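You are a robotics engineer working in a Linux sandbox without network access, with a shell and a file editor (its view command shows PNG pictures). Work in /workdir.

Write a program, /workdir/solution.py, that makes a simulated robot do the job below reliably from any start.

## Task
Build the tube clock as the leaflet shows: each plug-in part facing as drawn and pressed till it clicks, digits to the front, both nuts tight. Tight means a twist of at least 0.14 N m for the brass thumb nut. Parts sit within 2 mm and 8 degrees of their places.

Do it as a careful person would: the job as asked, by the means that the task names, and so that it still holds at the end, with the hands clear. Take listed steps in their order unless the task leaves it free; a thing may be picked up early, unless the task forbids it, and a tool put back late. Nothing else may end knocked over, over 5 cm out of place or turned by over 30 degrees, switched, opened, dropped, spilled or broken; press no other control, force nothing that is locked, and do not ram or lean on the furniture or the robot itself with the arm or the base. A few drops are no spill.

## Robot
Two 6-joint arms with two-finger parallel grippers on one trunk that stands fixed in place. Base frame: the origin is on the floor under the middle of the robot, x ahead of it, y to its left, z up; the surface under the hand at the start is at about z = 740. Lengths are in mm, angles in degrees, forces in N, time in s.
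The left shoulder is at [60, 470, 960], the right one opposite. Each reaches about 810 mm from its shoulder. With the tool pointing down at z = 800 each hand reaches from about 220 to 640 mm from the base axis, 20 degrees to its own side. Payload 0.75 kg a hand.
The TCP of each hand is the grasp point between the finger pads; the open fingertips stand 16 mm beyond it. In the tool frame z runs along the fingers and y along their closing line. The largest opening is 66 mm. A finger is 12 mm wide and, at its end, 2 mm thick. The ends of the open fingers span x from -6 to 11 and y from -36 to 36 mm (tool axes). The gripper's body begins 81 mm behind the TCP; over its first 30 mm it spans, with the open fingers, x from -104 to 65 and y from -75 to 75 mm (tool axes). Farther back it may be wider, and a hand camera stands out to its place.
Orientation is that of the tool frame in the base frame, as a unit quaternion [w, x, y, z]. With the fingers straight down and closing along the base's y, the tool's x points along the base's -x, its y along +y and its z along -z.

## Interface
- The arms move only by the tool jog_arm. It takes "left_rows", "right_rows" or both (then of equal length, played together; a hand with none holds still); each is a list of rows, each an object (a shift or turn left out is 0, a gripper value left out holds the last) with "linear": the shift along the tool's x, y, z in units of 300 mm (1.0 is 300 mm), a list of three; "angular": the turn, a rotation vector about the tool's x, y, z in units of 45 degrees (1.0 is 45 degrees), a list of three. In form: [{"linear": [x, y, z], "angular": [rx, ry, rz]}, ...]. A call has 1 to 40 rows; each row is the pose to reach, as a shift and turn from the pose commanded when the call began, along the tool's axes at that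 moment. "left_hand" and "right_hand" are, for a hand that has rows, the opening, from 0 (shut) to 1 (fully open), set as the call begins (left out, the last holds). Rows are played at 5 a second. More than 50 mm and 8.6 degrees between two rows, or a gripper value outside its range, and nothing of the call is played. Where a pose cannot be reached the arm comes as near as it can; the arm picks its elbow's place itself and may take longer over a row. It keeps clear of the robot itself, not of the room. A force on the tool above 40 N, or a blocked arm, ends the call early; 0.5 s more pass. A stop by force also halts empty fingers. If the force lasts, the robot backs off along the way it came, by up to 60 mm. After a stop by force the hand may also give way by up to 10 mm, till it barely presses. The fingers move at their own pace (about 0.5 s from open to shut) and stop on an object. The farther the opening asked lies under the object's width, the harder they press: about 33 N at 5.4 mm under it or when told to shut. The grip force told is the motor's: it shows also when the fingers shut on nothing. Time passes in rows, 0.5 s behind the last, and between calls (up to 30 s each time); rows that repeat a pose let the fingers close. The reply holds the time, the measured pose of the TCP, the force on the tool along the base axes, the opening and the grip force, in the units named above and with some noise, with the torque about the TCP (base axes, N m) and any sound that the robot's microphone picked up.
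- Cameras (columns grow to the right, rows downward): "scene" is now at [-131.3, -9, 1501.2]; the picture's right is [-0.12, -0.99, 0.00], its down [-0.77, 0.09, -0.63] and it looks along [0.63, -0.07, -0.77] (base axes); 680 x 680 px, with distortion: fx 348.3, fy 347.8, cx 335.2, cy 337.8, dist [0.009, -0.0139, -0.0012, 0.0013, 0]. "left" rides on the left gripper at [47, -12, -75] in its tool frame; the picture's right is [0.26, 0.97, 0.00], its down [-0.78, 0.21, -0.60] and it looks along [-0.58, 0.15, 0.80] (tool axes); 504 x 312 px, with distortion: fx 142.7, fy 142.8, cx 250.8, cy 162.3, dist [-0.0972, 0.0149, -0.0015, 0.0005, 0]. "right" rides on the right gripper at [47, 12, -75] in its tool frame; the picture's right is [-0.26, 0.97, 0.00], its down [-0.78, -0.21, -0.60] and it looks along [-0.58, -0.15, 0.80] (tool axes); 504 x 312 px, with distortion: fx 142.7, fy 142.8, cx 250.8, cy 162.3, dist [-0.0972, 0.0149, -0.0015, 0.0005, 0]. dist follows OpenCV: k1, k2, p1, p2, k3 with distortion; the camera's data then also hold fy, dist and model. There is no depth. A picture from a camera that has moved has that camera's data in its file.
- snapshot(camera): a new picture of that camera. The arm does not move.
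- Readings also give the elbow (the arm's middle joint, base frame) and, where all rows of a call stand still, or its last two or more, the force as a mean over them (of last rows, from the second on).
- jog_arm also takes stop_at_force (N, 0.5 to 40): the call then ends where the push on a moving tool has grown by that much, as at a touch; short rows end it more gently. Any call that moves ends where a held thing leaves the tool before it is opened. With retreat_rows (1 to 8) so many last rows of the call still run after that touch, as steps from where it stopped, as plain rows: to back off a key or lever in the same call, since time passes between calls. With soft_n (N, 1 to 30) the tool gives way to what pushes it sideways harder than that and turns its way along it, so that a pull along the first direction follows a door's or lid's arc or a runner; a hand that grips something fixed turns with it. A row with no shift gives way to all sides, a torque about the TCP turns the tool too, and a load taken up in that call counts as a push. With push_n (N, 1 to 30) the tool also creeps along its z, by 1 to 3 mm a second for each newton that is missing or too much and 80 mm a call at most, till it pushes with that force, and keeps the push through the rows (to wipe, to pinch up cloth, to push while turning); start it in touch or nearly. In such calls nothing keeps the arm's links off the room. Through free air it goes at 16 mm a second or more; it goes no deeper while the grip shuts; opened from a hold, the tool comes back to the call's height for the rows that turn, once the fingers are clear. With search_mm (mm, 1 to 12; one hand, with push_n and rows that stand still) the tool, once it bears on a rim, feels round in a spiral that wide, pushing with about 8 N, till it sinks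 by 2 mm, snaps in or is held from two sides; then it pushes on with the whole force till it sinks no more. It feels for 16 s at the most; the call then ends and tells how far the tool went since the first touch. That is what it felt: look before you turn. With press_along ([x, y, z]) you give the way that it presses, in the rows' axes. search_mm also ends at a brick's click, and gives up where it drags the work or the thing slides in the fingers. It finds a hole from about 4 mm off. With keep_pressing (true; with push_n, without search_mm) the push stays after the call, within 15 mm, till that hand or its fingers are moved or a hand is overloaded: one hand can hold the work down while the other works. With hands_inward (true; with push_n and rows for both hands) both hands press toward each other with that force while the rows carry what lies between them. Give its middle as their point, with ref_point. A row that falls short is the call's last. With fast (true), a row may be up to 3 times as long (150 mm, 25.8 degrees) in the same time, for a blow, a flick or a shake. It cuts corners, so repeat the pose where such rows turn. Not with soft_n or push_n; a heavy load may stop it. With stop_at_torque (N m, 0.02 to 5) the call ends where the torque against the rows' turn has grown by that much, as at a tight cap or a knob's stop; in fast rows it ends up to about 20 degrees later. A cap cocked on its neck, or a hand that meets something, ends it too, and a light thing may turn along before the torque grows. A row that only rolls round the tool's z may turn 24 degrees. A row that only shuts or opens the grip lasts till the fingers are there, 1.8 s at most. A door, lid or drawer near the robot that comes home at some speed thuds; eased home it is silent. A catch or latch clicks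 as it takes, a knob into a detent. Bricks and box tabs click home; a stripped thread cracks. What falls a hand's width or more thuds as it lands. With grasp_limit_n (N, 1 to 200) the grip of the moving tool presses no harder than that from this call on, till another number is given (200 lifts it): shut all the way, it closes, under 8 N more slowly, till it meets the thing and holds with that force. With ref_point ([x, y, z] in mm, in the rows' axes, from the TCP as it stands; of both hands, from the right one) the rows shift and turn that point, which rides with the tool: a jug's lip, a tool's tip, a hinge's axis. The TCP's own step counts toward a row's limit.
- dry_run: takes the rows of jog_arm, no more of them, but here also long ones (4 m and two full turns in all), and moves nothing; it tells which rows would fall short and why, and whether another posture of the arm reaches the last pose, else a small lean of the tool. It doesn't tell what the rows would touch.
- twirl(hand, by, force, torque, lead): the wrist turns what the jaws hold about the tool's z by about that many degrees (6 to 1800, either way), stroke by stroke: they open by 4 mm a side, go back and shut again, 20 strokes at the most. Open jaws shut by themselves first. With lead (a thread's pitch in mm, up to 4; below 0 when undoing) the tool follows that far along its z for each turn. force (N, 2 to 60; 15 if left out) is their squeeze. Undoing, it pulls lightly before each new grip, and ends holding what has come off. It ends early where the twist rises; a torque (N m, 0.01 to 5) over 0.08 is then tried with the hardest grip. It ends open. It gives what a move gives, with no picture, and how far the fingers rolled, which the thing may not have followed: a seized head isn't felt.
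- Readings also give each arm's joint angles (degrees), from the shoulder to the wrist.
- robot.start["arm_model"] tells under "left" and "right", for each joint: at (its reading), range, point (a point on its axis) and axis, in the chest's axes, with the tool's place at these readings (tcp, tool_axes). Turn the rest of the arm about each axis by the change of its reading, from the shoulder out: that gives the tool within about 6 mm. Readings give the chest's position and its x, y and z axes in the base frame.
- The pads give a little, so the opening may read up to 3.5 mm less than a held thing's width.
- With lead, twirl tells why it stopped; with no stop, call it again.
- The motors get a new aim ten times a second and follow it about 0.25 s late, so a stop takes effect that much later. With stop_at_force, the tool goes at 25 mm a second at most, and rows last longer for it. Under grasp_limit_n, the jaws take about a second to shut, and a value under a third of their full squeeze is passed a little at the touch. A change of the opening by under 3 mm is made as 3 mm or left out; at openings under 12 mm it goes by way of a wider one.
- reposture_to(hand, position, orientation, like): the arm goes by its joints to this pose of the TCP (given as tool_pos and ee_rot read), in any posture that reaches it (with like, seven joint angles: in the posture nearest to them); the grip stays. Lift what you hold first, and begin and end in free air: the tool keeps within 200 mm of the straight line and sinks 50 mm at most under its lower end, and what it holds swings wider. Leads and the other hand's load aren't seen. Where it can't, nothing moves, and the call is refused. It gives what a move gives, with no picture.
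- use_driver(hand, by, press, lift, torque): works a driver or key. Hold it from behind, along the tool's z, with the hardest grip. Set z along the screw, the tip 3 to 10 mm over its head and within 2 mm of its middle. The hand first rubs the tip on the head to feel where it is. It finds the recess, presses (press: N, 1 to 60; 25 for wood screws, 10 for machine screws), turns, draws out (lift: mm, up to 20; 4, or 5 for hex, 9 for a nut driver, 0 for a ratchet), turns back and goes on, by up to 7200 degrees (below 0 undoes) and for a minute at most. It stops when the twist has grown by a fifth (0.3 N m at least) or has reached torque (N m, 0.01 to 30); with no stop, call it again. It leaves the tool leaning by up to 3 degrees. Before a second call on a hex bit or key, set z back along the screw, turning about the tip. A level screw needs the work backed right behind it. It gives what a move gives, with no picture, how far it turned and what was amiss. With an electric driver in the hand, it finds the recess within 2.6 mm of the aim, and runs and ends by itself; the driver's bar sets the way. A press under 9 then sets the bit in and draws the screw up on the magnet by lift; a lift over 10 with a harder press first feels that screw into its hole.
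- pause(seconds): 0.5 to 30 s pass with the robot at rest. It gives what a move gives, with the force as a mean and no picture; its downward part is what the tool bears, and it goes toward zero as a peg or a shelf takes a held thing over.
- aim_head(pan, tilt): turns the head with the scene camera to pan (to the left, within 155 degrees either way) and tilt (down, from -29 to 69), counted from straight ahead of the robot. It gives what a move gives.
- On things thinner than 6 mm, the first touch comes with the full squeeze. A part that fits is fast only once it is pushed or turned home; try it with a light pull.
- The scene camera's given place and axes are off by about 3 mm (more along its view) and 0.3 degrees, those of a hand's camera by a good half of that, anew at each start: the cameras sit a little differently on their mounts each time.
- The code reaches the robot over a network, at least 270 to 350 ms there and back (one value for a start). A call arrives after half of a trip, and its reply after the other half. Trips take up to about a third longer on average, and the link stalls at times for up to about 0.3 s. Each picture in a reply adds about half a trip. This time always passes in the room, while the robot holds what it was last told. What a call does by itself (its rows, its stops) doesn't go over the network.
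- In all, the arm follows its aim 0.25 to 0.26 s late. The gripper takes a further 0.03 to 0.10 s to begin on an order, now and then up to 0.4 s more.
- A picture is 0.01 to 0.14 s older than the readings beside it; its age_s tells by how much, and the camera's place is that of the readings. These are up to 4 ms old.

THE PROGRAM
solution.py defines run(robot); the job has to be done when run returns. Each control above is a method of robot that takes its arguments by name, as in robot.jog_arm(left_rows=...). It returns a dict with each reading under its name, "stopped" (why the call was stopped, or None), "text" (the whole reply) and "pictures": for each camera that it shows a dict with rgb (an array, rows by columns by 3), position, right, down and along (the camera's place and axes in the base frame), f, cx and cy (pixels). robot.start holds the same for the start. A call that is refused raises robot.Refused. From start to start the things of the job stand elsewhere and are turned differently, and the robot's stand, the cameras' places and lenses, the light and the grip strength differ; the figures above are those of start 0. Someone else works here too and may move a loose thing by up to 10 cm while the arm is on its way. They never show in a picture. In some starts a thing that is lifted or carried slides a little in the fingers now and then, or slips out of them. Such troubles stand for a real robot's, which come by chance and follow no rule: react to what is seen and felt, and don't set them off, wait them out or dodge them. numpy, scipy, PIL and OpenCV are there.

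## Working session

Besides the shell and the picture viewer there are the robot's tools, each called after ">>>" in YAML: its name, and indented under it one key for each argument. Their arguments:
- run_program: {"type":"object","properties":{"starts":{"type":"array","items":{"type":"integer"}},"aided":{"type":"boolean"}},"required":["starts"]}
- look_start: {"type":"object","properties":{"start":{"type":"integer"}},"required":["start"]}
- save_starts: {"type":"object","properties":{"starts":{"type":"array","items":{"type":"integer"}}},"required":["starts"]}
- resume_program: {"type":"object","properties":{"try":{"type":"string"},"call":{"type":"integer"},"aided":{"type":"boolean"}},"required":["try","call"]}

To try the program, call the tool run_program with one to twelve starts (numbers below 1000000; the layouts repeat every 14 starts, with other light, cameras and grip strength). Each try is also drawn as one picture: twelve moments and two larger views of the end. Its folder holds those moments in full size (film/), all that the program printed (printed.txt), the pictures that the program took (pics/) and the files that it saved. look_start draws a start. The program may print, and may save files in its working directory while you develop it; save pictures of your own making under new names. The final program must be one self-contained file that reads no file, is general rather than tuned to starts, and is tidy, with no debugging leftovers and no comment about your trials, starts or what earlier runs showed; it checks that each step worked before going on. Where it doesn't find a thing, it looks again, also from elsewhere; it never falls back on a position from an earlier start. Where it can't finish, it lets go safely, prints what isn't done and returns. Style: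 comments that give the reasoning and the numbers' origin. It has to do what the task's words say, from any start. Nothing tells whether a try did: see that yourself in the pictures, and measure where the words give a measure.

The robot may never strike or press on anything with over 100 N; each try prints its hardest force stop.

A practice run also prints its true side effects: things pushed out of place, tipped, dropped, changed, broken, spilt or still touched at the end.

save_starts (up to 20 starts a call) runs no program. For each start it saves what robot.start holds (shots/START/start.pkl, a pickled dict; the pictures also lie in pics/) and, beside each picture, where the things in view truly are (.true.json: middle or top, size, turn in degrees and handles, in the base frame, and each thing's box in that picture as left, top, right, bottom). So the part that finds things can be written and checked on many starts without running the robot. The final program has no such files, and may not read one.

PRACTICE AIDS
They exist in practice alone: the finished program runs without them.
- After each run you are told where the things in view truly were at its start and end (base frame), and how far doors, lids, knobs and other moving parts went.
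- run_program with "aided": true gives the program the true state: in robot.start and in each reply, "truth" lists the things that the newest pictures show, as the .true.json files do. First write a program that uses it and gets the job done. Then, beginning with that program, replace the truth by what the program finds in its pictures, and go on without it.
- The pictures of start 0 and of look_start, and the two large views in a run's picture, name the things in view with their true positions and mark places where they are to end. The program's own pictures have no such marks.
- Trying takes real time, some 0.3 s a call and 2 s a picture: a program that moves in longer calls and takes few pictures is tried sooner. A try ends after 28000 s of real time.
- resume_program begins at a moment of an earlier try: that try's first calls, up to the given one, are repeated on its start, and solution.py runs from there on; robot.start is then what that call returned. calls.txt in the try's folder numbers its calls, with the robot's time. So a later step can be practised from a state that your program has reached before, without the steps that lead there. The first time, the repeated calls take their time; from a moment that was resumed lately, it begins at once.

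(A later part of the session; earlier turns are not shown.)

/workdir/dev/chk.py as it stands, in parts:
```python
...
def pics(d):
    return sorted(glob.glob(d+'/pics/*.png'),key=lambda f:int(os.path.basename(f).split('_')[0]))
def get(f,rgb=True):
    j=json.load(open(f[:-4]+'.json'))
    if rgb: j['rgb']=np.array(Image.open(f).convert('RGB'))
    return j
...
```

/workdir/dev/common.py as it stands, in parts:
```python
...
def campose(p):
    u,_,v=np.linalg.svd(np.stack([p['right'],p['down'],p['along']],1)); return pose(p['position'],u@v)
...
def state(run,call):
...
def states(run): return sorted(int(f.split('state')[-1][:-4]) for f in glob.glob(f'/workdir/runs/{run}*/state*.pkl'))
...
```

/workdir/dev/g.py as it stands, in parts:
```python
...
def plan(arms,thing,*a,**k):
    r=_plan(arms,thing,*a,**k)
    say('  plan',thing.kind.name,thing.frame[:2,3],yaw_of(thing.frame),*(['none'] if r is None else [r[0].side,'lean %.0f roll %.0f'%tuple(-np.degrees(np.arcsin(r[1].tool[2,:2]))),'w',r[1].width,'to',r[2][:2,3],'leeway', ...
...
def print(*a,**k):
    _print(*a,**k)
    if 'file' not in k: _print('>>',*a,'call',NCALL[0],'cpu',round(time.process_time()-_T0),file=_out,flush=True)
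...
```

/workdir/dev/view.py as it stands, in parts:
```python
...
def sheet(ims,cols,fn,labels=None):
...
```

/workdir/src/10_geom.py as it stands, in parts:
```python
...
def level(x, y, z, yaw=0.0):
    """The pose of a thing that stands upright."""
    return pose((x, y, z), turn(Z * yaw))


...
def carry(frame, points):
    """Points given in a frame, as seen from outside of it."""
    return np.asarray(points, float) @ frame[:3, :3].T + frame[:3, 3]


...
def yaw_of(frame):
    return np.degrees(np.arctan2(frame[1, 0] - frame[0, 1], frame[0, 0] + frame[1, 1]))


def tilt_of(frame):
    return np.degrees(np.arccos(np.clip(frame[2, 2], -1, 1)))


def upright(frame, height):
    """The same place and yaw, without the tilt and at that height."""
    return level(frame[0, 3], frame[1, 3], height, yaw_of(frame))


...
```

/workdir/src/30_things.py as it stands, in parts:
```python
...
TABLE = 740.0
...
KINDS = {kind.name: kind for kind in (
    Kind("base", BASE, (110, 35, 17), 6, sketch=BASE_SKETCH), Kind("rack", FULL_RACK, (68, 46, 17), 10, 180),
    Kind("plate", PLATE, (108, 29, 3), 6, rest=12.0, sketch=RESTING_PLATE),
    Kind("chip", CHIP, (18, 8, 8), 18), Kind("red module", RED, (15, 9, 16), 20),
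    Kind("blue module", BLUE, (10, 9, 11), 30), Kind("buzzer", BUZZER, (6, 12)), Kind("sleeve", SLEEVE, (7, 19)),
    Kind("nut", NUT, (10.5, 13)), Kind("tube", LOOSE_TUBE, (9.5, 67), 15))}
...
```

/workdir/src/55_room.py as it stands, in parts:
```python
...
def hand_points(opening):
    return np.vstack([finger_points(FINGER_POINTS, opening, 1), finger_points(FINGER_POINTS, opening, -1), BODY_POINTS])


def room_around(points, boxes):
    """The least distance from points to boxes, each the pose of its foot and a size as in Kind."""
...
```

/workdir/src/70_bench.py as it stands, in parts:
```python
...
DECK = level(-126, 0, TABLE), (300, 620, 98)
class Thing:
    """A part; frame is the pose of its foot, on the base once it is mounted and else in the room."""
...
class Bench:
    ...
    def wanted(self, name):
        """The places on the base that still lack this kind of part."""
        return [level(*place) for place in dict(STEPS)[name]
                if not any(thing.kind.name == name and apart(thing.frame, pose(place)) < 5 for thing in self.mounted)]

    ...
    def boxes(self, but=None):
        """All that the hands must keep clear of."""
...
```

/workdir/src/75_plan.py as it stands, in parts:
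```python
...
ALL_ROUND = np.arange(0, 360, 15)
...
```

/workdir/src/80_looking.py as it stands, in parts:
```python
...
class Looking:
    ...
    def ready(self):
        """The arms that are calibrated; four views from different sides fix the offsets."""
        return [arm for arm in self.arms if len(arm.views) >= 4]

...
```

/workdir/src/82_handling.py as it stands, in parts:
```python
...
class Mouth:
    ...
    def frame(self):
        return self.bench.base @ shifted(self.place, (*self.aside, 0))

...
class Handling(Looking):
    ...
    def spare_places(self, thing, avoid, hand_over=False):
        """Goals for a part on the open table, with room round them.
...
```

>>> run_program:
  starts: [70,71,72,73,84,85,86,87,79,81]
  aided: false

```text
start 70: the program ran to its end; ended at 2344 s after 994 calls; force stops 0; side effects: none; picture: runs/068_start70/film.png
truly, at the start (base frame, mm): clock base middle [434.0, -39.0, 764.0], turned -152.0 degrees; gold cover plate middle [605.0, -13.0, 753.0], turned -89.0 degrees; black sleeve middle [588.0, -219.0, 749.0], turned 28.0 degrees; black sleeve middle [484.0, -231.0, 749.0], turned 68.0 degrees; controller chip middle [504.0, -191.0, 744.0], turned 167.0 degrees; red power module middle [443.0, -223.0, 748.0], turned -167.0 degrees; blue timer module middle [395.0, -189.0, 746.0], turned -110.0 degrees; round buzzer middle [355.0, -350.0, 746.0], turned 79.0 degrees; brass thumb nut middle [548.0, -293.0, 746.0], turned -114.0 degrees; brass thumb nut middle [641.0, -191.0, 746.0], turned -85.0 degrees; digit tube middle [571.0, 261.0, 778.0], turned -89.0 degrees; digit tube middle [565.0, 216.0, 778.0], turned -111.0 degrees; digit tube middle [559.0, 170.0, 778.0], turned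 -72.0 degrees; digit tube middle [622.0, 255.0, 778.0], turned -102.0 degrees; digit tube middle [616.0, 209.0, 778.0], turned -85.0 degrees; digit tube middle [610.0, 163.0, 778.0], turned -125.0 degrees
truly, at the end (base frame, mm): clock base middle [293.0, -21.0, 764.0], turned -95.0 degrees; gold cover plate middle [293.0, -21.0, 778.0], turned -94.0 degrees; black sleeve middle [289.0, -118.0, 767.0], turned 94.0 degrees; brass thumb nut middle [289.0, -118.0, 786.0], turned -96.0 degrees; brass thumb nut middle [304.0, 75.0, 786.0], turned -72.0 degrees; digit tube middle [280.0, -7.0, 791.0], turned -94.0 degrees; digit tube middle [283.0, 28.0, 791.0], turned -95.0 degrees; digit tube middle [285.0, 54.0, 791.0], turned -95.0 degrees; digit tube middle [278.0, -33.0, 791.0], turned -95.0 degrees; digit tube middle [275.0, -68.0, 791.0], turned -95.0 degrees; digit tube middle [273.0, -94.0, 791.0], turned -95.0 degrees; key switch middle [483.0, -451.0, 748.0], turned -81.0 degrees; key switch middle [483.0, -503.0, 748.0], turned -97.0 degrees; key switch middle [483.0, -555.0, 748.0], turned -86.0 degrees; green solder spool middle [542.0, 390.0, 754.0], turned -75.0 degrees; key switch middle [545.0, -451.0, 748.0], turned -100.0 degrees
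Trouble: the base is no longer in the hand.
chip: in place
red module: in place
blue module: in place
buzzer: in place
sleeve: in place
sleeve: in place
plate: in place
nut: in place
nut: in place
nut: tight at 0.2 N m
nut: tight at 0.2 N m
tube: in place
tube: in place
tube: in place
tube: in place
tube: in place
tube: in place
tube: 2 degrees from the front
tube: 0 degrees from the front
tube: 2 degrees from the front
tube: 1 degrees from the front
tube: 1 degrees from the front
tube: 2 degrees from the front
The clock is built.

start 71: the program ran to its end; ended at 2378 s after 1012 calls; force stops 0; side effects: none; picture: runs/068_start71/film.png
truly, at the start (base frame, mm): clock base middle [426.0, -153.0, 764.0], turned 174.0 degrees; gold cover plate middle [624.0, 43.0, 753.0], turned -94.0 degrees; black sleeve middle [566.0, -166.0, 749.0], turned 168.0 degrees; black sleeve middle [315.0, -241.0, 749.0], turned -10.0 degrees; controller chip middle [606.0, -303.0, 744.0], turned 158.0 degrees; red power module middle [535.0, -29.0, 748.0], turned 82.0 degrees; blue timer module middle [738.0, -293.0, 746.0], turned 67.0 degrees; round buzzer middle [463.0, -72.0, 746.0], turned -28.0 degrees; brass thumb nut middle [582.0, -234.0, 746.0], turned 48.0 degrees; brass thumb nut middle [655.0, -287.0, 746.0], turned 168.0 degrees; digit tube middle [412.0, 138.0, 778.0], turned -70.0 degrees; digit tube middle [422.0, 93.0, 778.0], turned -92.0 degrees; digit tube middle [432.0, 48.0, 778.0], turned -53.0 degrees; digit tube middle [463.0, 149.0, 778.0], turned -83.0 degrees; digit tube middle [473.0, 104.0, 778.0], turned -66.0 degrees; digit tube middle [483.0, 59.0, 778.0], turned -106.0 degrees
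truly, at the end (base frame, mm): clock base middle [308.0, -20.0, 764.0], turned -99.0 degrees; gold cover plate middle [308.0, -20.0, 778.0], turned -99.0 degrees; black sleeve middle [296.0, -116.0, 767.0], turned 12.0 degrees; brass thumb nut middle [296.0, -116.0, 786.0], turned 41.0 degrees; brass thumb nut middle [327.0, 75.0, 786.0], turned -169.0 degrees; digit tube middle [292.0, -31.0, 791.0], turned -100.0 degrees; digit tube middle [296.0, -5.0, 791.0], turned -100.0 degrees; digit tube middle [302.0, 30.0, 791.0], turned -98.0 degrees; digit tube middle [306.0, 55.0, 791.0], turned -100.0 degrees; digit tube middle [286.0, -65.0, 791.0], turned -100.0 degrees; digit tube middle [282.0, -91.0, 791.0], turned -99.0 degrees; key switch middle [483.0, -451.0, 748.0], turned -81.0 degrees; key switch middle [483.0, -503.0, 748.0], turned -97.0 degrees; key switch middle [483.0, -555.0, 748.0], turned -86.0 degrees; green solder spool middle [542.0, 390.0, 754.0], turned -75.0 degrees; key switch middle [545.0, -451.0, 748.0], turned -100.0 degrees
chip: in place
red module: in place
blue module: in place
buzzer: in place
sleeve: in place
sleeve: in place
plate: in place
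nut: in place
nut: in place
nut: tight at 0.2 N m
nut: tight at 0.2 N m
tube: in place
tube: in place
tube: in place
tube: in place
tube: in place
tube: in place
tube: 1 degrees from the front
tube: 2 degrees from the front
tube: 2 degrees from the front
tube: 0 degrees from the front
tube: 1 degrees from the front
tube: 2 degrees from the front
The clock is built.

start 72: the program ran to its end; ended at 2398 s after 999 calls; force stops 0; side effects: none; picture: runs/068_start72/film.png
truly, at the start (base frame, mm): clock base middle [379.0, 91.0, 764.0], turned 174.0 degrees; gold cover plate middle [632.0, 31.0, 753.0], turned -77.0 degrees; black sleeve middle [499.0, -94.0, 749.0], turned 99.0 degrees; black sleeve middle [668.0, -219.0, 749.0], turned 145.0 degrees; controller chip middle [476.0, -176.0, 744.0], turned 81.0 degrees; red power module middle [540.0, -108.0, 748.0], turned 18.0 degrees; blue timer module middle [285.0, -76.0, 746.0], turned -132.0 degrees; brass thumb nut middle [530.0, -187.0, 746.0], turned 118.0 degrees; brass thumb nut middle [618.0, -184.0, 746.0], turned -106.0 degrees; digit tube middle [526.0, 293.0, 778.0], turned -45.0 degrees; digit tube middle [553.0, 256.0, 778.0], turned -67.0 degrees; digit tube middle [581.0, 219.0, 778.0], turned -28.0 degrees; digit tube middle [568.0, 324.0, 778.0], turned -58.0 degrees; digit tube middle [595.0, 287.0, 778.0], turned -41.0 degrees; digit tube middle [623.0, 250.0, 778.0], turned -81.0 degrees; brown shipping carton right bottom flap middle [457.0, 790.0, 744.0], turned to -0.0 degrees (shut 90.0, open 0.0)
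truly, at the end (base frame, mm): clock base middle [347.0, -7.0, 764.0], turned -90.0 degrees; gold cover plate middle [347.0, -7.0, 778.0], turned -90.0 degrees; black sleeve middle [350.0, -104.0, 767.0], turned 99.0 degrees; brass thumb nut middle [350.0, -104.0, 786.0], turned 109.0 degrees; brass thumb nut middle [351.0, 90.0, 786.0], turned -99.0 degrees; digit tube middle [333.0, -19.0, 791.0], turned -91.0 degrees; digit tube middle [333.0, 7.0, 791.0], turned -90.0 degrees; digit tube middle [333.0, 42.0, 791.0], turned -90.0 degrees; digit tube middle [333.0, 68.0, 791.0], turned -91.0 degrees; digit tube middle [332.0, -54.0, 791.0], turned -90.0 degrees; digit tube middle [332.0, -80.0, 791.0], turned -89.0 degrees; key switch middle [483.0, -455.0, 748.0], turned -86.0 degrees; key switch middle [483.0, -403.0, 748.0], turned -97.0 degrees; key switch middle [483.0, -351.0, 748.0], turned -81.0 degrees; key switch middle [545.0, -455.0, 748.0], turned -93.0 degrees; key switch middle [545.0, -403.0, 748.0], turned -84.0 degrees
truly, parts that move: brown shipping carton right bottom flap turns from 90 (shut) to 0 (open) degrees: -0 at the start, -0 to -0 on the way, -0 at the end
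chip: in place
red module: in place
blue module: in place
buzzer: in place
sleeve: in place
sleeve: in place
plate: in place
nut: in place
nut: in place
nut: tight at 0.2 N m
nut: tight at 0.2 N m
tube: in place
tube: in place
tube: in place
tube: in place
tube: in place
tube: in place
tube: 1 degrees from the front
tube: 1 degrees from the front
tube: 2 degrees from the front
tube: 1 degrees from the front
tube: 0 degrees from the front
tube: 0 degrees from the front
The clock is built.

start 73: the program ran to its end; ended at 2322 s after 981 calls; force stops 0; side effects: none; picture: runs/068_start73/film.png
truly, at the start (base frame, mm): clock base middle [342.0, 34.0, 764.0], turned -97.0 degrees; gold cover plate middle [581.0, -183.0, 753.0], turned -87.0 degrees; black sleeve middle [531.0, -321.0, 749.0], turned -61.0 degrees; black sleeve middle [402.0, -107.0, 749.0], turned -158.0 degrees; controller chip middle [602.0, -464.0, 744.0], turned -64.0 degrees; red power module middle [513.0, -164.0, 748.0], turned 82.0 degrees; blue timer module middle [401.0, -186.0, 746.0], turned -144.0 degrees; brass thumb nut middle [591.0, -337.0, 746.0], turned -116.0 degrees; brass thumb nut middle [668.0, -279.0, 746.0], turned -100.0 degrees; digit tube middle [472.0, 146.0, 778.0], turned -83.0 degrees; digit tube middle [471.0, 100.0, 778.0], turned -105.0 degrees; digit tube middle [470.0, 54.0, 778.0], turned -66.0 degrees; digit tube middle [524.0, 144.0, 778.0], turned -96.0 degrees; digit tube middle [523.0, 98.0, 778.0], turned -79.0 degrees; digit tube middle [522.0, 52.0, 778.0], turned -119.0 degrees; tube rack middle [497.0, 99.0, 748.0], turned -91.0 degrees
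truly, at the end (base frame, mm): clock base middle [337.0, 51.0, 764.0], turned -107.0 degrees; gold cover plate middle [337.0, 52.0, 778.0], turned -108.0 degrees; black sleeve middle [312.0, -42.0, 767.0], turned -147.0 degrees; brass thumb nut middle [312.0, -43.0, 786.0], turned -98.0 degrees; brass thumb nut middle [370.0, 143.0, 786.0], turned -65.0 degrees; digit tube middle [327.0, 68.0, 791.0], turned -107.0 degrees; digit tube middle [309.0, 10.0, 791.0], turned -109.0 degrees; digit tube middle [301.0, -15.0, 791.0], turned -108.0 degrees; digit tube middle [338.0, 101.0, 791.0], turned -107.0 degrees; digit tube middle [320.0, 43.0, 791.0], turned -107.0 degrees; digit tube middle [346.0, 126.0, 791.0], turned -110.0 degrees; key switch middle [483.0, -501.0, 748.0], turned -81.0 degrees; key switch middle [483.0, -553.0, 748.0], turned -97.0 degrees; key switch middle [483.0, -605.0, 748.0], turned -86.0 degrees; green solder spool middle [542.0, 340.0, 754.0], turned -75.0 degrees; key switch middle [545.0, -501.0, 748.0], turned -100.0 degrees
chip: in place
red module: in place
blue module: in place
buzzer: in place
sleeve: in place
sleeve: in place
plate: in place
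nut: in place
nut: in place
nut: tight at 0.2 N m
nut: tight at 0.2 N m
tube: in place
tube: in place
tube: in place
tube: in place
tube: in place
tube: in place
tube: 2 degrees from the front
tube: 2 degrees from the front
tube: 2 degrees from the front
tube: 2 degrees from the front
tube: 1 degrees from the front
tube: 2 degrees from the front
The clock is built.

start 84: the program ran to its end; ended at 2585 s after 1105 calls; force stops 0; side effects: none; picture: runs/068_start84/film.png
truly, at the start (base frame, mm): clock base middle [434.0, -39.0, 764.0], turned -152.0 degrees; gold cover plate middle [605.0, -13.0, 753.0], turned -89.0 degrees; black sleeve middle [588.0, -219.0, 749.0], turned 28.0 degrees; black sleeve middle [484.0, -231.0, 749.0], turned 68.0 degrees; controller chip middle [504.0, -191.0, 744.0], turned 167.0 degrees; red power module middle [443.0, -223.0, 748.0], turned -167.0 degrees; blue timer module middle [395.0, -189.0, 746.0], turned -110.0 degrees; round buzzer middle [355.0, -350.0, 746.0], turned 79.0 degrees; brass thumb nut middle [548.0, -293.0, 746.0], turned -114.0 degrees; brass thumb nut middle [641.0, -191.0, 746.0], turned -85.0 degrees; digit tube middle [571.0, 261.0, 778.0], turned -89.0 degrees; digit tube middle [565.0, 216.0, 778.0], turned -111.0 degrees; digit tube middle [559.0, 170.0, 778.0], turned -72.0 degrees; digit tube middle [622.0, 255.0, 778.0], turned -102.0 degrees; digit tube middle [616.0, 209.0, 778.0], turned -85.0 degrees; digit tube middle [610.0, 163.0, 778.0], turned -125.0 degrees
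truly, at the end (base frame, mm): clock base middle [290.0, -16.0, 764.0], turned -97.0 degrees; gold cover plate middle [290.0, -16.0, 778.0], turned -97.0 degrees; black sleeve middle [282.0, -112.0, 767.0], turned 92.0 degrees; brass thumb nut middle [282.0, -112.0, 786.0], turned -98.0 degrees; brass thumb nut middle [306.0, 80.0, 786.0], turned -77.0 degrees; digit tube middle [285.0, 59.0, 791.0], turned -96.0 degrees; digit tube middle [275.0, -27.0, 791.0], turned -97.0 degrees; digit tube middle [278.0, -1.0, 791.0], turned -96.0 degrees; digit tube middle [282.0, 34.0, 791.0], turned -97.0 degrees; digit tube middle [271.0, -62.0, 791.0], turned -96.0 degrees; digit tube middle [267.0, -87.0, 791.0], turned -97.0 degrees; key switch middle [483.0, -451.0, 748.0], turned -81.0 degrees; key switch middle [483.0, -503.0, 748.0], turned -97.0 degrees; key switch middle [483.0, -555.0, 748.0], turned -86.0 degrees; green solder spool middle [542.0, 390.0, 754.0], turned -75.0 degrees; key switch middle [545.0, -451.0, 748.0], turned -100.0 degrees
Trouble: the chip does not click home.
chip: in place
red module: in place
Trouble: the blue module is not where it was.
blue module: in place
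buzzer: in place
sleeve: in place
sleeve: in place
plate: in place
nut: in place
nut: in place
nut: tight at 0.2 N m
nut: tight at 0.2 N m
tube: in place
tube: in place
tube: in place
tube: in place
tube: in place
tube: in place
tube: 2 degrees from the front
tube: 3 degrees from the front
tube: 1 degrees from the front
tube: 1 degrees from the front
tube: 1 degrees from the front
tube: 0 degrees from the front
The clock is built.

start 85: the program ran to its end; ended at 2308 s after 1008 calls; force stops 0; side effects: none; picture: runs/068_start85/film.png
truly, at the start (base frame, mm): clock base middle [426.0, -153.0, 764.0], turned 174.0 degrees; gold cover plate middle [624.0, 43.0, 753.0], turned -94.0 degrees; black sleeve middle [566.0, -166.0, 749.0], turned 168.0 degrees; black sleeve middle [315.0, -241.0, 749.0], turned -10.0 degrees; controller chip middle [606.0, -303.0, 744.0], turned 158.0 degrees; red power module middle [535.0, -29.0, 748.0], turned 82.0 degrees; blue timer module middle [738.0, -293.0, 746.0], turned 67.0 degrees; round buzzer middle [463.0, -72.0, 746.0], turned -28.0 degrees; brass thumb nut middle [582.0, -234.0, 746.0], turned 48.0 degrees; brass thumb nut middle [655.0, -287.0, 746.0], turned 168.0 degrees; digit tube middle [412.0, 138.0, 778.0], turned -70.0 degrees; digit tube middle [422.0, 93.0, 778.0], turned -92.0 degrees; digit tube middle [432.0, 48.0, 778.0], turned -53.0 degrees; digit tube middle [463.0, 149.0, 778.0], turned -83.0 degrees; digit tube middle [473.0, 104.0, 778.0], turned -66.0 degrees; digit tube middle [483.0, 59.0, 778.0], turned -106.0 degrees
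truly, at the end (base frame, mm): clock base middle [302.0, -7.0, 764.0], turned -97.0 degrees; gold cover plate middle [302.0, -7.0, 778.0], turned -96.0 degrees; black sleeve middle [295.0, -103.0, 767.0], turned 16.0 degrees; brass thumb nut middle [295.0, -103.0, 786.0], turned 47.0 degrees; brass thumb nut middle [317.0, 89.0, 786.0], turned -164.0 degrees; digit tube middle [283.0, -53.0, 791.0], turned -94.0 degrees; digit tube middle [280.0, -78.0, 791.0], turned -96.0 degrees; digit tube middle [287.0, -18.0, 791.0], turned -96.0 degrees; digit tube middle [290.0, 8.0, 791.0], turned -96.0 degrees; digit tube middle [294.0, 43.0, 791.0], turned -96.0 degrees; digit tube middle [297.0, 69.0, 791.0], turned -96.0 degrees; key switch middle [483.0, -451.0, 748.0], turned -81.0 degrees; key switch middle [483.0, -503.0, 748.0], turned -97.0 degrees; key switch middle [483.0, -555.0, 748.0], turned -86.0 degrees; green solder spool middle [542.0, 390.0, 754.0], turned -75.0 degrees; key switch middle [545.0, -451.0, 748.0], turned -100.0 degrees
Trouble: the chip is not where it was.
chip: in place
red module: in place
blue module: in place
buzzer: in place
sleeve: in place
sleeve: in place
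plate: in place
nut: in place
nut: in place
nut: tight at 0.2 N m
nut: tight at 0.2 N m
tube: in place
tube: in place
tube: in place
tube: in place
tube: in place
tube: in place
tube: 3 degrees from the front
tube: 1 degrees from the front
tube: 1 degrees from the front
tube: 0 degrees from the front
tube: 1 degrees from the front
tube: 2 degrees from the front
The clock is built.

start 86: the program ran to its end; ended at 1200 s after 387 calls; force stops 0; side effects: none; picture: runs/068_start86/film.png
truly, at the start (base frame, mm): clock base middle [379.0, 91.0, 764.0], turned 174.0 degrees; gold cover plate middle [632.0, 31.0, 753.0], turned -77.0 degrees; black sleeve middle [499.0, -94.0, 749.0], turned 99.0 degrees; black sleeve middle [668.0, -220.0, 749.0], turned 145.0 degrees; controller chip middle [476.0, -176.0, 744.0], turned 81.0 degrees; red power module middle [540.0, -108.0, 748.0], turned 18.0 degrees; blue timer module middle [285.0, -76.0, 746.0], turned -132.0 degrees; brass thumb nut middle [530.0, -187.0, 746.0], turned 118.0 degrees; brass thumb nut middle [618.0, -185.0, 746.0], turned -106.0 degrees; digit tube middle [526.0, 293.0, 778.0], turned -45.0 degrees; digit tube middle [554.0, 256.0, 778.0], turned -67.0 degrees; digit tube middle [581.0, 219.0, 778.0], turned -28.0 degrees; digit tube middle [568.0, 324.0, 778.0], turned -58.0 degrees; digit tube middle [595.0, 287.0, 778.0], turned -41.0 degrees; digit tube middle [623.0, 250.0, 778.0], turned -81.0 degrees; tube rack middle [574.0, 271.0, 748.0], turned -53.0 degrees
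truly, at the end (base frame, mm): clock base middle [304.0, -24.0, 764.0], turned -90.0 degrees; gold cover plate middle [632.0, 31.0, 753.0], turned -77.0 degrees; black sleeve middle [499.0, -94.0, 749.0], turned 99.0 degrees; black sleeve middle [668.0, -220.0, 749.0], turned 145.0 degrees; controller chip middle [321.0, 32.0, 762.0], turned -90.0 degrees; red power module middle [321.0, -21.0, 766.0], turned -90.0 degrees; blue timer module middle [207.0, -66.0, 746.0], turned -178.0 degrees; brass thumb nut middle [530.0, -187.0, 746.0], turned 118.0 degrees; brass thumb nut middle [618.0, -185.0, 746.0], turned -106.0 degrees; digit tube middle [526.0, 293.0, 778.0], turned -45.0 degrees; digit tube middle [554.0, 256.0, 778.0], turned -67.0 degrees; digit tube middle [581.0, 219.0, 778.0], turned -28.0 degrees; digit tube middle [568.0, 324.0, 778.0], turned -58.0 degrees; digit tube middle [595.0, 287.0, 778.0], turned -41.0 degrees; digit tube middle [623.0, 250.0, 778.0], turned -81.0 degrees; key switch middle [483.0, -455.0, 748.0], turned -86.0 degrees
Trouble: the base is no longer in the hand.
Trouble: the chip is not where it was.
Trouble: the chip is not where it was.
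chip: in place
red module: in place
Trouble: the blue module is not where it was.
Trouble: the blue module is not where it was.
Trouble: the blue module is out of reach.
Trouble: no blue module lies there.
Trouble: no blue module lies there.
Trouble: no blue module lies there.
Trouble: no blue module lies there.
Trouble: no blue module lies there.
Trouble: no blue module lies there.
Trouble: no blue module lies there.
Trouble: no blue module lies there.
Trouble: no blue module lies there.
Trouble: no blue module lies there.
Trouble: no blue module lies there.
Trouble: no blue module lies there.
Trouble: no blue module lies there.
Trouble: no blue module lies there.
Trouble: no blue module lies there.
Trouble: no blue module lies there.
Trouble: no blue module lies there.
Not done: 1 x blue module, 1 x buzzer, 2 x sleeve, 1 x plate, 2 x nut, 6 x tube.

start 87: the program ran to its end; ended at 2299 s after 967 calls; force stops 0; side effects: none; picture: runs/068_start87/film.png
truly, at the start (base frame, mm): clock base middle [342.0, 34.0, 764.0], turned -97.0 degrees; gold cover plate middle [581.0, -183.0, 753.0], turned -87.0 degrees; black sleeve middle [531.0, -321.0, 749.0], turned -61.0 degrees; black sleeve middle [402.0, -107.0, 749.0], turned -158.0 degrees; controller chip middle [601.0, -464.0, 744.0], turned -64.0 degrees; red power module middle [513.0, -164.0, 748.0], turned 82.0 degrees; blue timer module middle [401.0, -186.0, 746.0], turned -144.0 degrees; brass thumb nut middle [591.0, -337.0, 746.0], turned -116.0 degrees; digit tube middle [472.0, 145.0, 778.0], turned -83.0 degrees; digit tube middle [471.0, 99.0, 778.0], turned -105.0 degrees; digit tube middle [470.0, 53.0, 778.0], turned -66.0 degrees; digit tube middle [524.0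, 144.0, 778.0], turned -96.0 degrees; digit tube middle [523.0, 98.0, 778.0], turned -79.0 degrees; digit tube middle [522.0, 52.0, 778.0], turned -119.0 degrees; tube rack middle [497.0, 99.0, 748.0], turned -91.0 degrees; green solder spool middle [542.0, 340.0, 754.0], turned -75.0 degrees
truly, at the end (base frame, mm): clock base middle [338.0, 48.0, 764.0], turned -105.0 degrees; gold cover plate middle [338.0, 49.0, 778.0], turned -105.0 degrees; black sleeve middle [316.0, -46.0, 767.0], turned -144.0 degrees; brass thumb nut middle [316.0, -46.0, 786.0], turned -94.0 degrees; brass thumb nut middle [368.0, 141.0, 786.0], turned -70.0 degrees; digit tube middle [328.0, 65.0, 791.0], turned -106.0 degrees; digit tube middle [312.0, 6.0, 791.0], turned -106.0 degrees; digit tube middle [305.0, -19.0, 791.0], turned -105.0 degrees; digit tube middle [337.0, 98.0, 791.0], turned -106.0 degrees; digit tube middle [321.0, 39.0, 791.0], turned -106.0 degrees; digit tube middle [344.0, 123.0, 791.0], turned -105.0 degrees; key switch middle [483.0, -501.0, 748.0], turned -81.0 degrees; key switch middle [483.0, -553.0, 748.0], turned -97.0 degrees; key switch middle [483.0, -605.0, 748.0], turned -86.0 degrees; green solder spool middle [542.0, 340.0, 754.0], turned -75.0 degrees; key switch middle [545.0, -501.0, 748.0], turned -100.0 degrees
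truly, parts that move: brown shipping carton right bottom flap turns from 90 (shut) to 0 (open) degrees: -0 at the start, -0 to -0 on the way, -0 at the end
chip: in place
red module: in place
blue module: in place
buzzer: in place
sleeve: in place
sleeve: in place
plate: in place
nut: in place
nut: in place
nut: tight at 0.2 N m
nut: tight at 0.2 N m
tube: in place
tube: in place
tube: in place
tube: in place
tube: in place
tube: in place
tube: 2 degrees from the front
tube: 1 degrees from the front
tube: 2 degrees from the front
tube: 1 degrees from the front
tube: 1 degrees from the front
tube: 1 degrees from the front
The clock is built.

start 79: the program ran to its end; ended at 2666 s after 1055 calls; force stops 0; side effects: none; picture: runs/068_start79/film.png
truly, at the start (base frame, mm): clock base middle [319.0, -158.0, 764.0], turned -97.0 degrees; gold cover plate middle [591.0, 47.0, 753.0], turned -91.0 degrees; black sleeve middle [444.0, -260.0, 749.0], turned -166.0 degrees; black sleeve middle [409.0, -56.0, 749.0], turned -157.0 degrees; controller chip middle [451.0, 43.0, 744.0], turned 75.0 degrees; red power module middle [472.0, -114.0, 748.0], turned -15.0 degrees; blue timer module middle [653.0, -415.0, 746.0], turned 104.0 degrees; brass thumb nut middle [563.0, -254.0, 746.0], turned -18.0 degrees; brass thumb nut middle [659.0, -135.0, 746.0], turned -87.0 degrees; digit tube middle [400.0, 260.0, 778.0], turned -77.0 degrees; digit tube middle [404.0, 214.0, 778.0], turned -99.0 degrees; digit tube middle [408.0, 168.0, 778.0], turned -60.0 degrees; digit tube middle [451.0, 265.0, 778.0], turned -90.0 degrees; digit tube middle [456.0, 219.0, 778.0], turned -73.0 degrees; digit tube middle [460.0, 173.0, 778.0], turned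 -113.0 degrees; tube rack middle [430.0, 216.0, 748.0], turned -85.0 degrees
truly, at the end (base frame, mm): clock base middle [305.0, -12.0, 764.0], turned -96.0 degrees; gold cover plate middle [305.0, -13.0, 778.0], turned -96.0 degrees; black sleeve middle [299.0, -109.0, 767.0], turned -133.0 degrees; brass thumb nut middle [299.0, -109.0, 786.0], turned -17.0 degrees; brass thumb nut middle [320.0, 84.0, 786.0], turned -57.0 degrees; digit tube middle [299.0, 63.0, 791.0], turned -97.0 degrees; digit tube middle [296.0, 37.0, 791.0], turned -96.0 degrees; digit tube middle [290.0, -24.0, 791.0], turned -96.0 degrees; digit tube middle [293.0, 2.0, 791.0], turned -97.0 degrees; digit tube middle [286.0, -59.0, 791.0], turned -97.0 degrees; digit tube middle [283.0, -84.0, 791.0], turned -97.0 degrees; key switch middle [483.0, -451.0, 748.0], turned -81.0 degrees; key switch middle [483.0, -503.0, 748.0], turned -97.0 degrees; key switch middle [483.0, -555.0, 748.0], turned -86.0 degrees; green solder spool middle [542.0, 390.0, 754.0], turned -75.0 degrees; key switch middle [545.0, -451.0, 748.0], turned -100.0 degrees
Trouble: the chip is not where it was.
Trouble: the chip is out of reach.
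Trouble: no chip lies there.
Trouble: no chip lies there.
Trouble: no chip lies there.
Trouble: no chip lies there.
Trouble: no chip lies there.
Trouble: no chip lies there.
Trouble: the chip is not where it was.
chip: in place
red module: in place
blue module: in place
buzzer: in place
sleeve: in place
sleeve: in place
plate: in place
nut: in place
nut: in place
nut: tight at 0.2 N m
nut: tight at 0.2 N m
tube: in place
tube: in place
tube: in place
tube: in place
tube: in place
tube: in place
tube: 3 degrees from the front
tube: 2 degrees from the front
tube: 2 degrees from the front
tube: 1 degrees from the front
tube: 1 degrees from the front
tube: 3 degrees from the front
The clock is built.

start 81: the program ran to its end; ended at 2525 s after 1046 calls; force stops 0; side effects: none; picture: runs/068_start81/film.png
truly, at the start (base frame, mm): clock base middle [500.0, -107.0, 764.0], turned -74.0 degrees; gold cover plate middle [617.0, 42.0, 753.0], turned -87.0 degrees; black sleeve middle [644.0, -150.0, 749.0], turned -6.0 degrees; black sleeve middle [525.0, -278.0, 749.0], turned -25.0 degrees; controller chip middle [291.0, -165.0, 744.0], turned 46.0 degrees; red power module middle [477.0, 152.0, 748.0], turned -113.0 degrees; blue timer module middle [468.0, -265.0, 746.0], turned -163.0 degrees; brass thumb nut middle [640.0, -101.0, 746.0], turned -55.0 degrees; brass thumb nut middle [680.0, -205.0, 746.0], turned 118.0 degrees; digit tube middle [436.0, 304.0, 778.0], turned -73.0 degrees; digit tube middle [443.0, 259.0, 778.0], turned -95.0 degrees; digit tube middle [450.0, 213.0, 778.0], turned -56.0 degrees; digit tube middle [488.0, 312.0, 778.0], turned -86.0 degrees; digit tube middle [495.0, 267.0, 778.0], turned -69.0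 degrees; digit tube middle [502.0, 221.0, 778.0], turned -109.0 degrees; key switch middle [483.0, -351.0, 748.0], turned -81.0 degrees
truly, at the end (base frame, mm): clock base middle [288.0, -28.0, 764.0], turned -98.0 degrees; gold cover plate middle [288.0, -28.0, 778.0], turned -98.0 degrees; black sleeve middle [278.0, -125.0, 767.0], turned 27.0 degrees; brass thumb nut middle [278.0, -124.0, 786.0], turned -26.0 degrees; brass thumb nut middle [306.0, 68.0, 786.0], turned 127.0 degrees; digit tube middle [285.0, 48.0, 791.0], turned -98.0 degrees; digit tube middle [281.0, 22.0, 791.0], turned -99.0 degrees; digit tube middle [276.0, -13.0, 791.0], turned -97.0 degrees; digit tube middle [272.0, -39.0, 791.0], turned -98.0 degrees; digit tube middle [267.0, -73.0, 791.0], turned -97.0 degrees; digit tube middle [264.0, -99.0, 791.0], turned -98.0 degrees; key switch middle [483.0, -403.0, 748.0], turned -97.0 degrees; key switch middle [483.0, -455.0, 748.0], turned -86.0 degrees; key switch middle [483.0, -351.0, 748.0], turned -81.0 degrees; tube rack middle [469.0, 263.0, 748.0], turned -81.0 degrees; green solder spool middle [542.0, 490.0, 754.0], turned -75.0 degrees
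chip: in place
Trouble: the red module is not where it was.
red module: in place
blue module: in place
buzzer: in place
sleeve: in place
sleeve: in place
plate: in place
nut: in place
nut: in place
nut: tight at 0.2 N m
nut: tight at 0.2 N m
tube: in place
tube: in place
tube: in place
tube: in place
tube: in place
tube: in place
tube: 2 degrees from the front
tube: 0 degrees from the front
tube: 2 degrees from the front
tube: 0 degrees from the front
tube: 2 degrees from the front
tube: 0 degrees from the front
The clock is built.
```

```bash
cd /workdir/dev; export OMP_NUM_THREADS=1; cat > m6.py <<'E'
from chk import *
d='/workdir/runs/'+sys.argv[1]; lo,hi=int(sys.argv[2]),int(sys.argv[3])
F=[f for f in pics(d) if lo<=int(os.path.basename(f).split('_')[0])<=hi]
for f in F:
    c=campose(get(f,False)); print(os.path.basename(f)[:-4],'' if 'scene' in f else c[:3,3].round().astype(int),end=' | ')
if len(sys.argv)>4: F=[f for f in F if os.path.basename(f).split('_')[0].lstrip('0') in sys.argv[4:]]
F=F[:20]
ims=[get(f)['rgb'] for f in F]
ims=[up(i[250:480,200:580],1.0) if i.shape[0]>600 else up(i,.75) for i in ims]
sheet(ims,4,'/workdir/v/a.png',[os.path.basename(f) for f in F])
E
python m6.py 068_start86 1 500 >/tmp/l.txt; cat /tmp/l.txt
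```

```text
004_scene  | 008_left [338 104 978] | 011_left [359  74 948] | 013_left [327   6 910] | 017_left [303 163 893] | 020_left [455 152 915] | 023_left [298  90 906] | 026_left [396 145 926] | 030_left [427 116 897] | 032_left [427 116 856] | 043_left [427 116 851] | 047_left [424 118 868] | 055_scene  | 059_left [324  66 896] | 062_left [328  68 854] | 069_left [328  68 851] | 072_left [328  69 869] | 086_scene  | 090_left [245  64 889] | 092_left [394  20 912] | 095_left [197   1 964] | 100_right [274 -37 982] | 102_right [306 -48 942] | 105_right [390 -66 910] | 107_right [ 247 -102  890] | 110_right [242  48 910] | 112_right [331 -67 914] | 115_right [198 -37 958] | 120_right [ 488 -128  887] | 124_scene  | 127_right [ 456 -500  878] | 131_right [ 489 -595  880] | 136_scene  | 140_right [ 433 -183  873] | 142_right [ 477 -234  866] | 144_right [ 427 -130  860] | 148_right [ 458 -204  892] | 150_right [ 457 -206  849] | 158_right [ 458 -208  838] | 162_right [340  68 882] | 164_right [337  68 868] | 185_left [308  78 882] | 199_right [ 459 -116  861] | 201_right [ 473 -113  841] | 215_right [ 476 -112  821] | 220_right [341  41 867] | 222_right [340  39 851] | 242_right [335  26 892] | 254_right [ 492 -472  870] | 259_scene  | 262_right [ 473 -560  874] | 266_scene  | 267_scene  | 272_scene  | 275_right [ 508 -500  870] | 277_right [ 508 -567  864] | 279_right [ 542 -455  864] | 284_scene  | 287_right [ 449 -506  868] | 289_right [ 450 -570  864] | 291_right [ 486 -460  865] | 296_scene  | 301_scene  | 304_right [ 507 -503  870] | 306_right [ 510 -566  863] | 308_right [ 542 -456  862] | 313_scene  | 316_left [225 100 896] | 318_left [188  48 886] | 321_left [292 122 870] | 326_scene  | 329_right [ 450 -504  871] | 331_right [ 449 -570  864] | 333_right [ 485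 -459  864] | 337_scene  | 342_scene  | 345_left [225 100 898] | 347_left [188  49 885] | 350_left [292 121 872] | 355_scene  | 358_left [226 101 898] | 360_left [187  47 885] | 363_left [292 121 871] | 367_scene  | 368_scene  | 370_scene  | 374_right [ 641 -434  953] | 378_scene  | 379_scene  | 381_scene  | 385_right [ 644 -432  954] | 389_scene  | 392_right [ 654 -444  954] | 396_scene  | 399_right [ 654 -444  954] | 403_scene  | 406_right [ 655 -442  955] | 410_scene  | 411_scene  | 413_scene  | 417_right [ 644 -433  956] | 421_scene  | 422_scene  | 424_scene  | 428_right [ 641 -516  953] | 430_right [ 642 -635  946] | 
```

```bash
cd /workdir/dev; export OMP_NUM_THREADS=1; python m6.py 068_start86 1 500 4 43 47 55 59 69 72 86 92 95 100 105 112 115 124 162 259 316 318 321 >/dev/null
```

```text
(no output)
```

View /workdir/v/a.png

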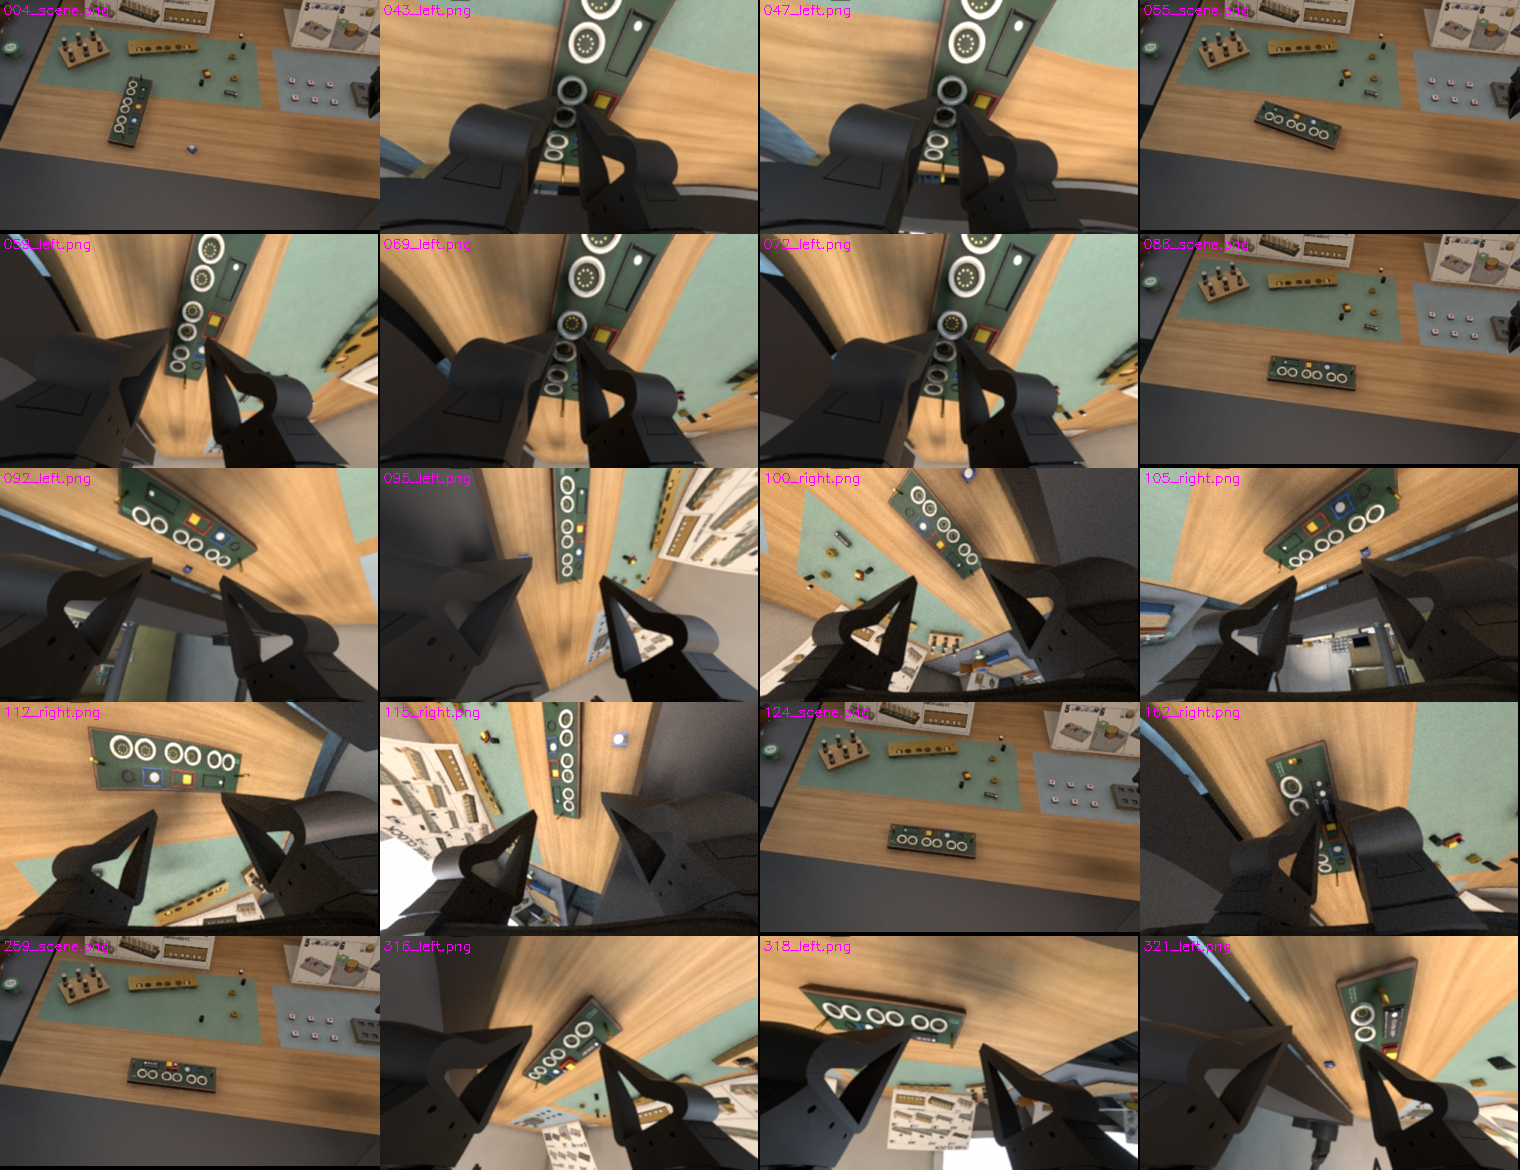

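```bash
cd /workdir/dev; export OMP_NUM_THREADS=1; cat > m8.py <<'E'
from common import *
run='066_start51'; print(states(run))
job=state(run,states(run)[2]); b=job.bench
print(b.base[:2,3],yaw_of(b.base),[(t.kind.name,t.frame[:2,3].round()) for t in b.loose if not t.racked], len(job.ready()))
for name in ('blue module','chip','sleeve','nut'):
    for x,y in ((200,-66),(207,-66),(220,-66),(207,60),(207,-200),(207,-330)):
        out=[]
        for yaw in ((0,40,90) if not KINDS[name].round else (0,)):
            t=Thing(KINDS[name],level(x,y,TABLE,yaw)); base=upright(b.base,TABLE)
            goals=[(0,base@s@level(0,0,0,a)) for s in b.wanted(name) for a in (ALL_ROUND if t.kind.round else [0])]
            r=plan(job.arms,t,goals,b.boxes(),False,0); k='D'
            if r is None: r=plan(job.arms,t,job.spare_places(t,b.base),b.boxes(),True,0); k='r'
            out.append('none' if r is None else f'{k} {r[0].side[0]} tilt {180-tilt_of(r[1].tool):.0f} room {room_around(carry(t.frame@r[1].tool,hand_points(r[1].opening)),[DECK]):.0f}')
        print(name,x,y,out)
E
time python m8.py; cat x.py | head -60
```

```text
[3, 18, 64, 120, 177, 225, 273, 304, 365, 399, 512, 646, 680, 717, 762, 802, 848, 889, 930, 970, 974, 978, 983, 987, 992, 998]
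[302.36 -18.92] -90.32222711201976 [('sleeve', array([ 440., -257.])), ('nut', array([ 559., -250.])), ('buzzer', array([ 513., -119.])), ('sleeve', array([404., -52.])), ('red module', array([ 470., -112.])), ('nut', array([ 655., -131.])), ('blue module', array([ 650., -411.])), ('chip', array([447.,  46.])), ('plate', array([585.,  50.]))] 2
blue module 200 -66 ['D r tilt 15 room 12', 'r r tilt 30 room 8', 'r r tilt 15 room 12']
blue module 207 -66 ['D r tilt 10 room 11', 'r r tilt 30 room 10', 'r r tilt 15 room 15']
blue module 220 -66 ['D r tilt 10 room 14', 'D r tilt 15 room 2', 'r r tilt 10 room 13']
blue module 207 60 ['D r tilt 10 room 11', 'r l tilt 25 room 9', 'r l tilt 15 room 15']
blue module 207 -200 ['D r tilt 10 room 11', 'r r tilt 35 room 11', 'r r tilt 15 room 15']
blue module 207 -330 ['D r tilt 15 room 15', 'r r tilt 35 room 11', 'r r tilt 15 room 15']
chip 200 -66 ['D r tilt 10 room 6', 'r r tilt 30 room 8', 'r r tilt 15 room 12']
chip 207 -66 ['D r tilt 10 room 11', 'r r tilt 30 room 10', 'r r tilt 15 room 15']
chip 220 -66 ['D r tilt 10 room 14', 'D r tilt 15 room 3', 'r r tilt 10 room 13']
chip 207 60 ['D r tilt 10 room 11', 'r l tilt 25 room 10', 'r l tilt 15 room 15']
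chip 207 -200 ['D r tilt 10 room 11', 'r r tilt 35 room 8', 'r r tilt 15 room 15']
chip 207 -330 ['D r tilt 15 room 15', 'r r tilt 35 room 8', 'r r tilt 15 room 15']
sleeve 200 -66 ['D r tilt 15 room 11']
sleeve 207 -66 ['D r tilt 5 room 6']
sleeve 220 -66 ['D r tilt 5 room 12']
sleeve 207 60 ['D l tilt 5 room 6']
sleeve 207 -200 ['D r tilt 5 room 6']
sleeve 207 -330 ['D r tilt 20 room 24']
nut 200 -66 ['D r tilt 15 room 11']
nut 207 -66 ['D r tilt 15 room 14']
nut 220 -66 ['D r tilt 10 room 13']
nut 207 60 ['D l tilt 15 room 14']
nut 207 -200 ['D r tilt 15 room 14']
nut 207 -330 ['D r tilt 15 room 14']

FAULTS={'nut':[0],'tube':[2]}; SEEN={}; RINGMISS=[1]
_hover=Handling.hover
def _hover2(self,arm,mouth):
    _hover(self,arm,mouth)
    name=arm.held.kind.name; k=SEEN[name]=SEEN.get(name,-1)+1
    if k in FAULTS.get(name,[]):
        say('=== DROP',name)
        if name=='red module':
            arm.move(Mouth(self.bench,self.bench.wanted(name)[0],RIM,.4).tool(arm,4),pace=6)
        arm.grip(arm.opening+12); arm.emptied=True; self.check_hold(arm)
Handling.hover=_hover2
_st=Job.set_tube
def _st2(self,arm,seat):
    if SEEN.get('tube',-1)==-1 and RINGMISS:
        RINGMISS.pop(); say('=== RING MISS')
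        self.insert(arm, Mouth(self.bench, seat, PLATE_TOP, PLAY["tube"]), PLATE_TOP - RIM-4)
        raise Trouble('forced miss')
    _st(self,arm,seat)
Job.set_tube=_st2
real	1m12.268s
user	1m11.923s
sys	0m0.307s
```

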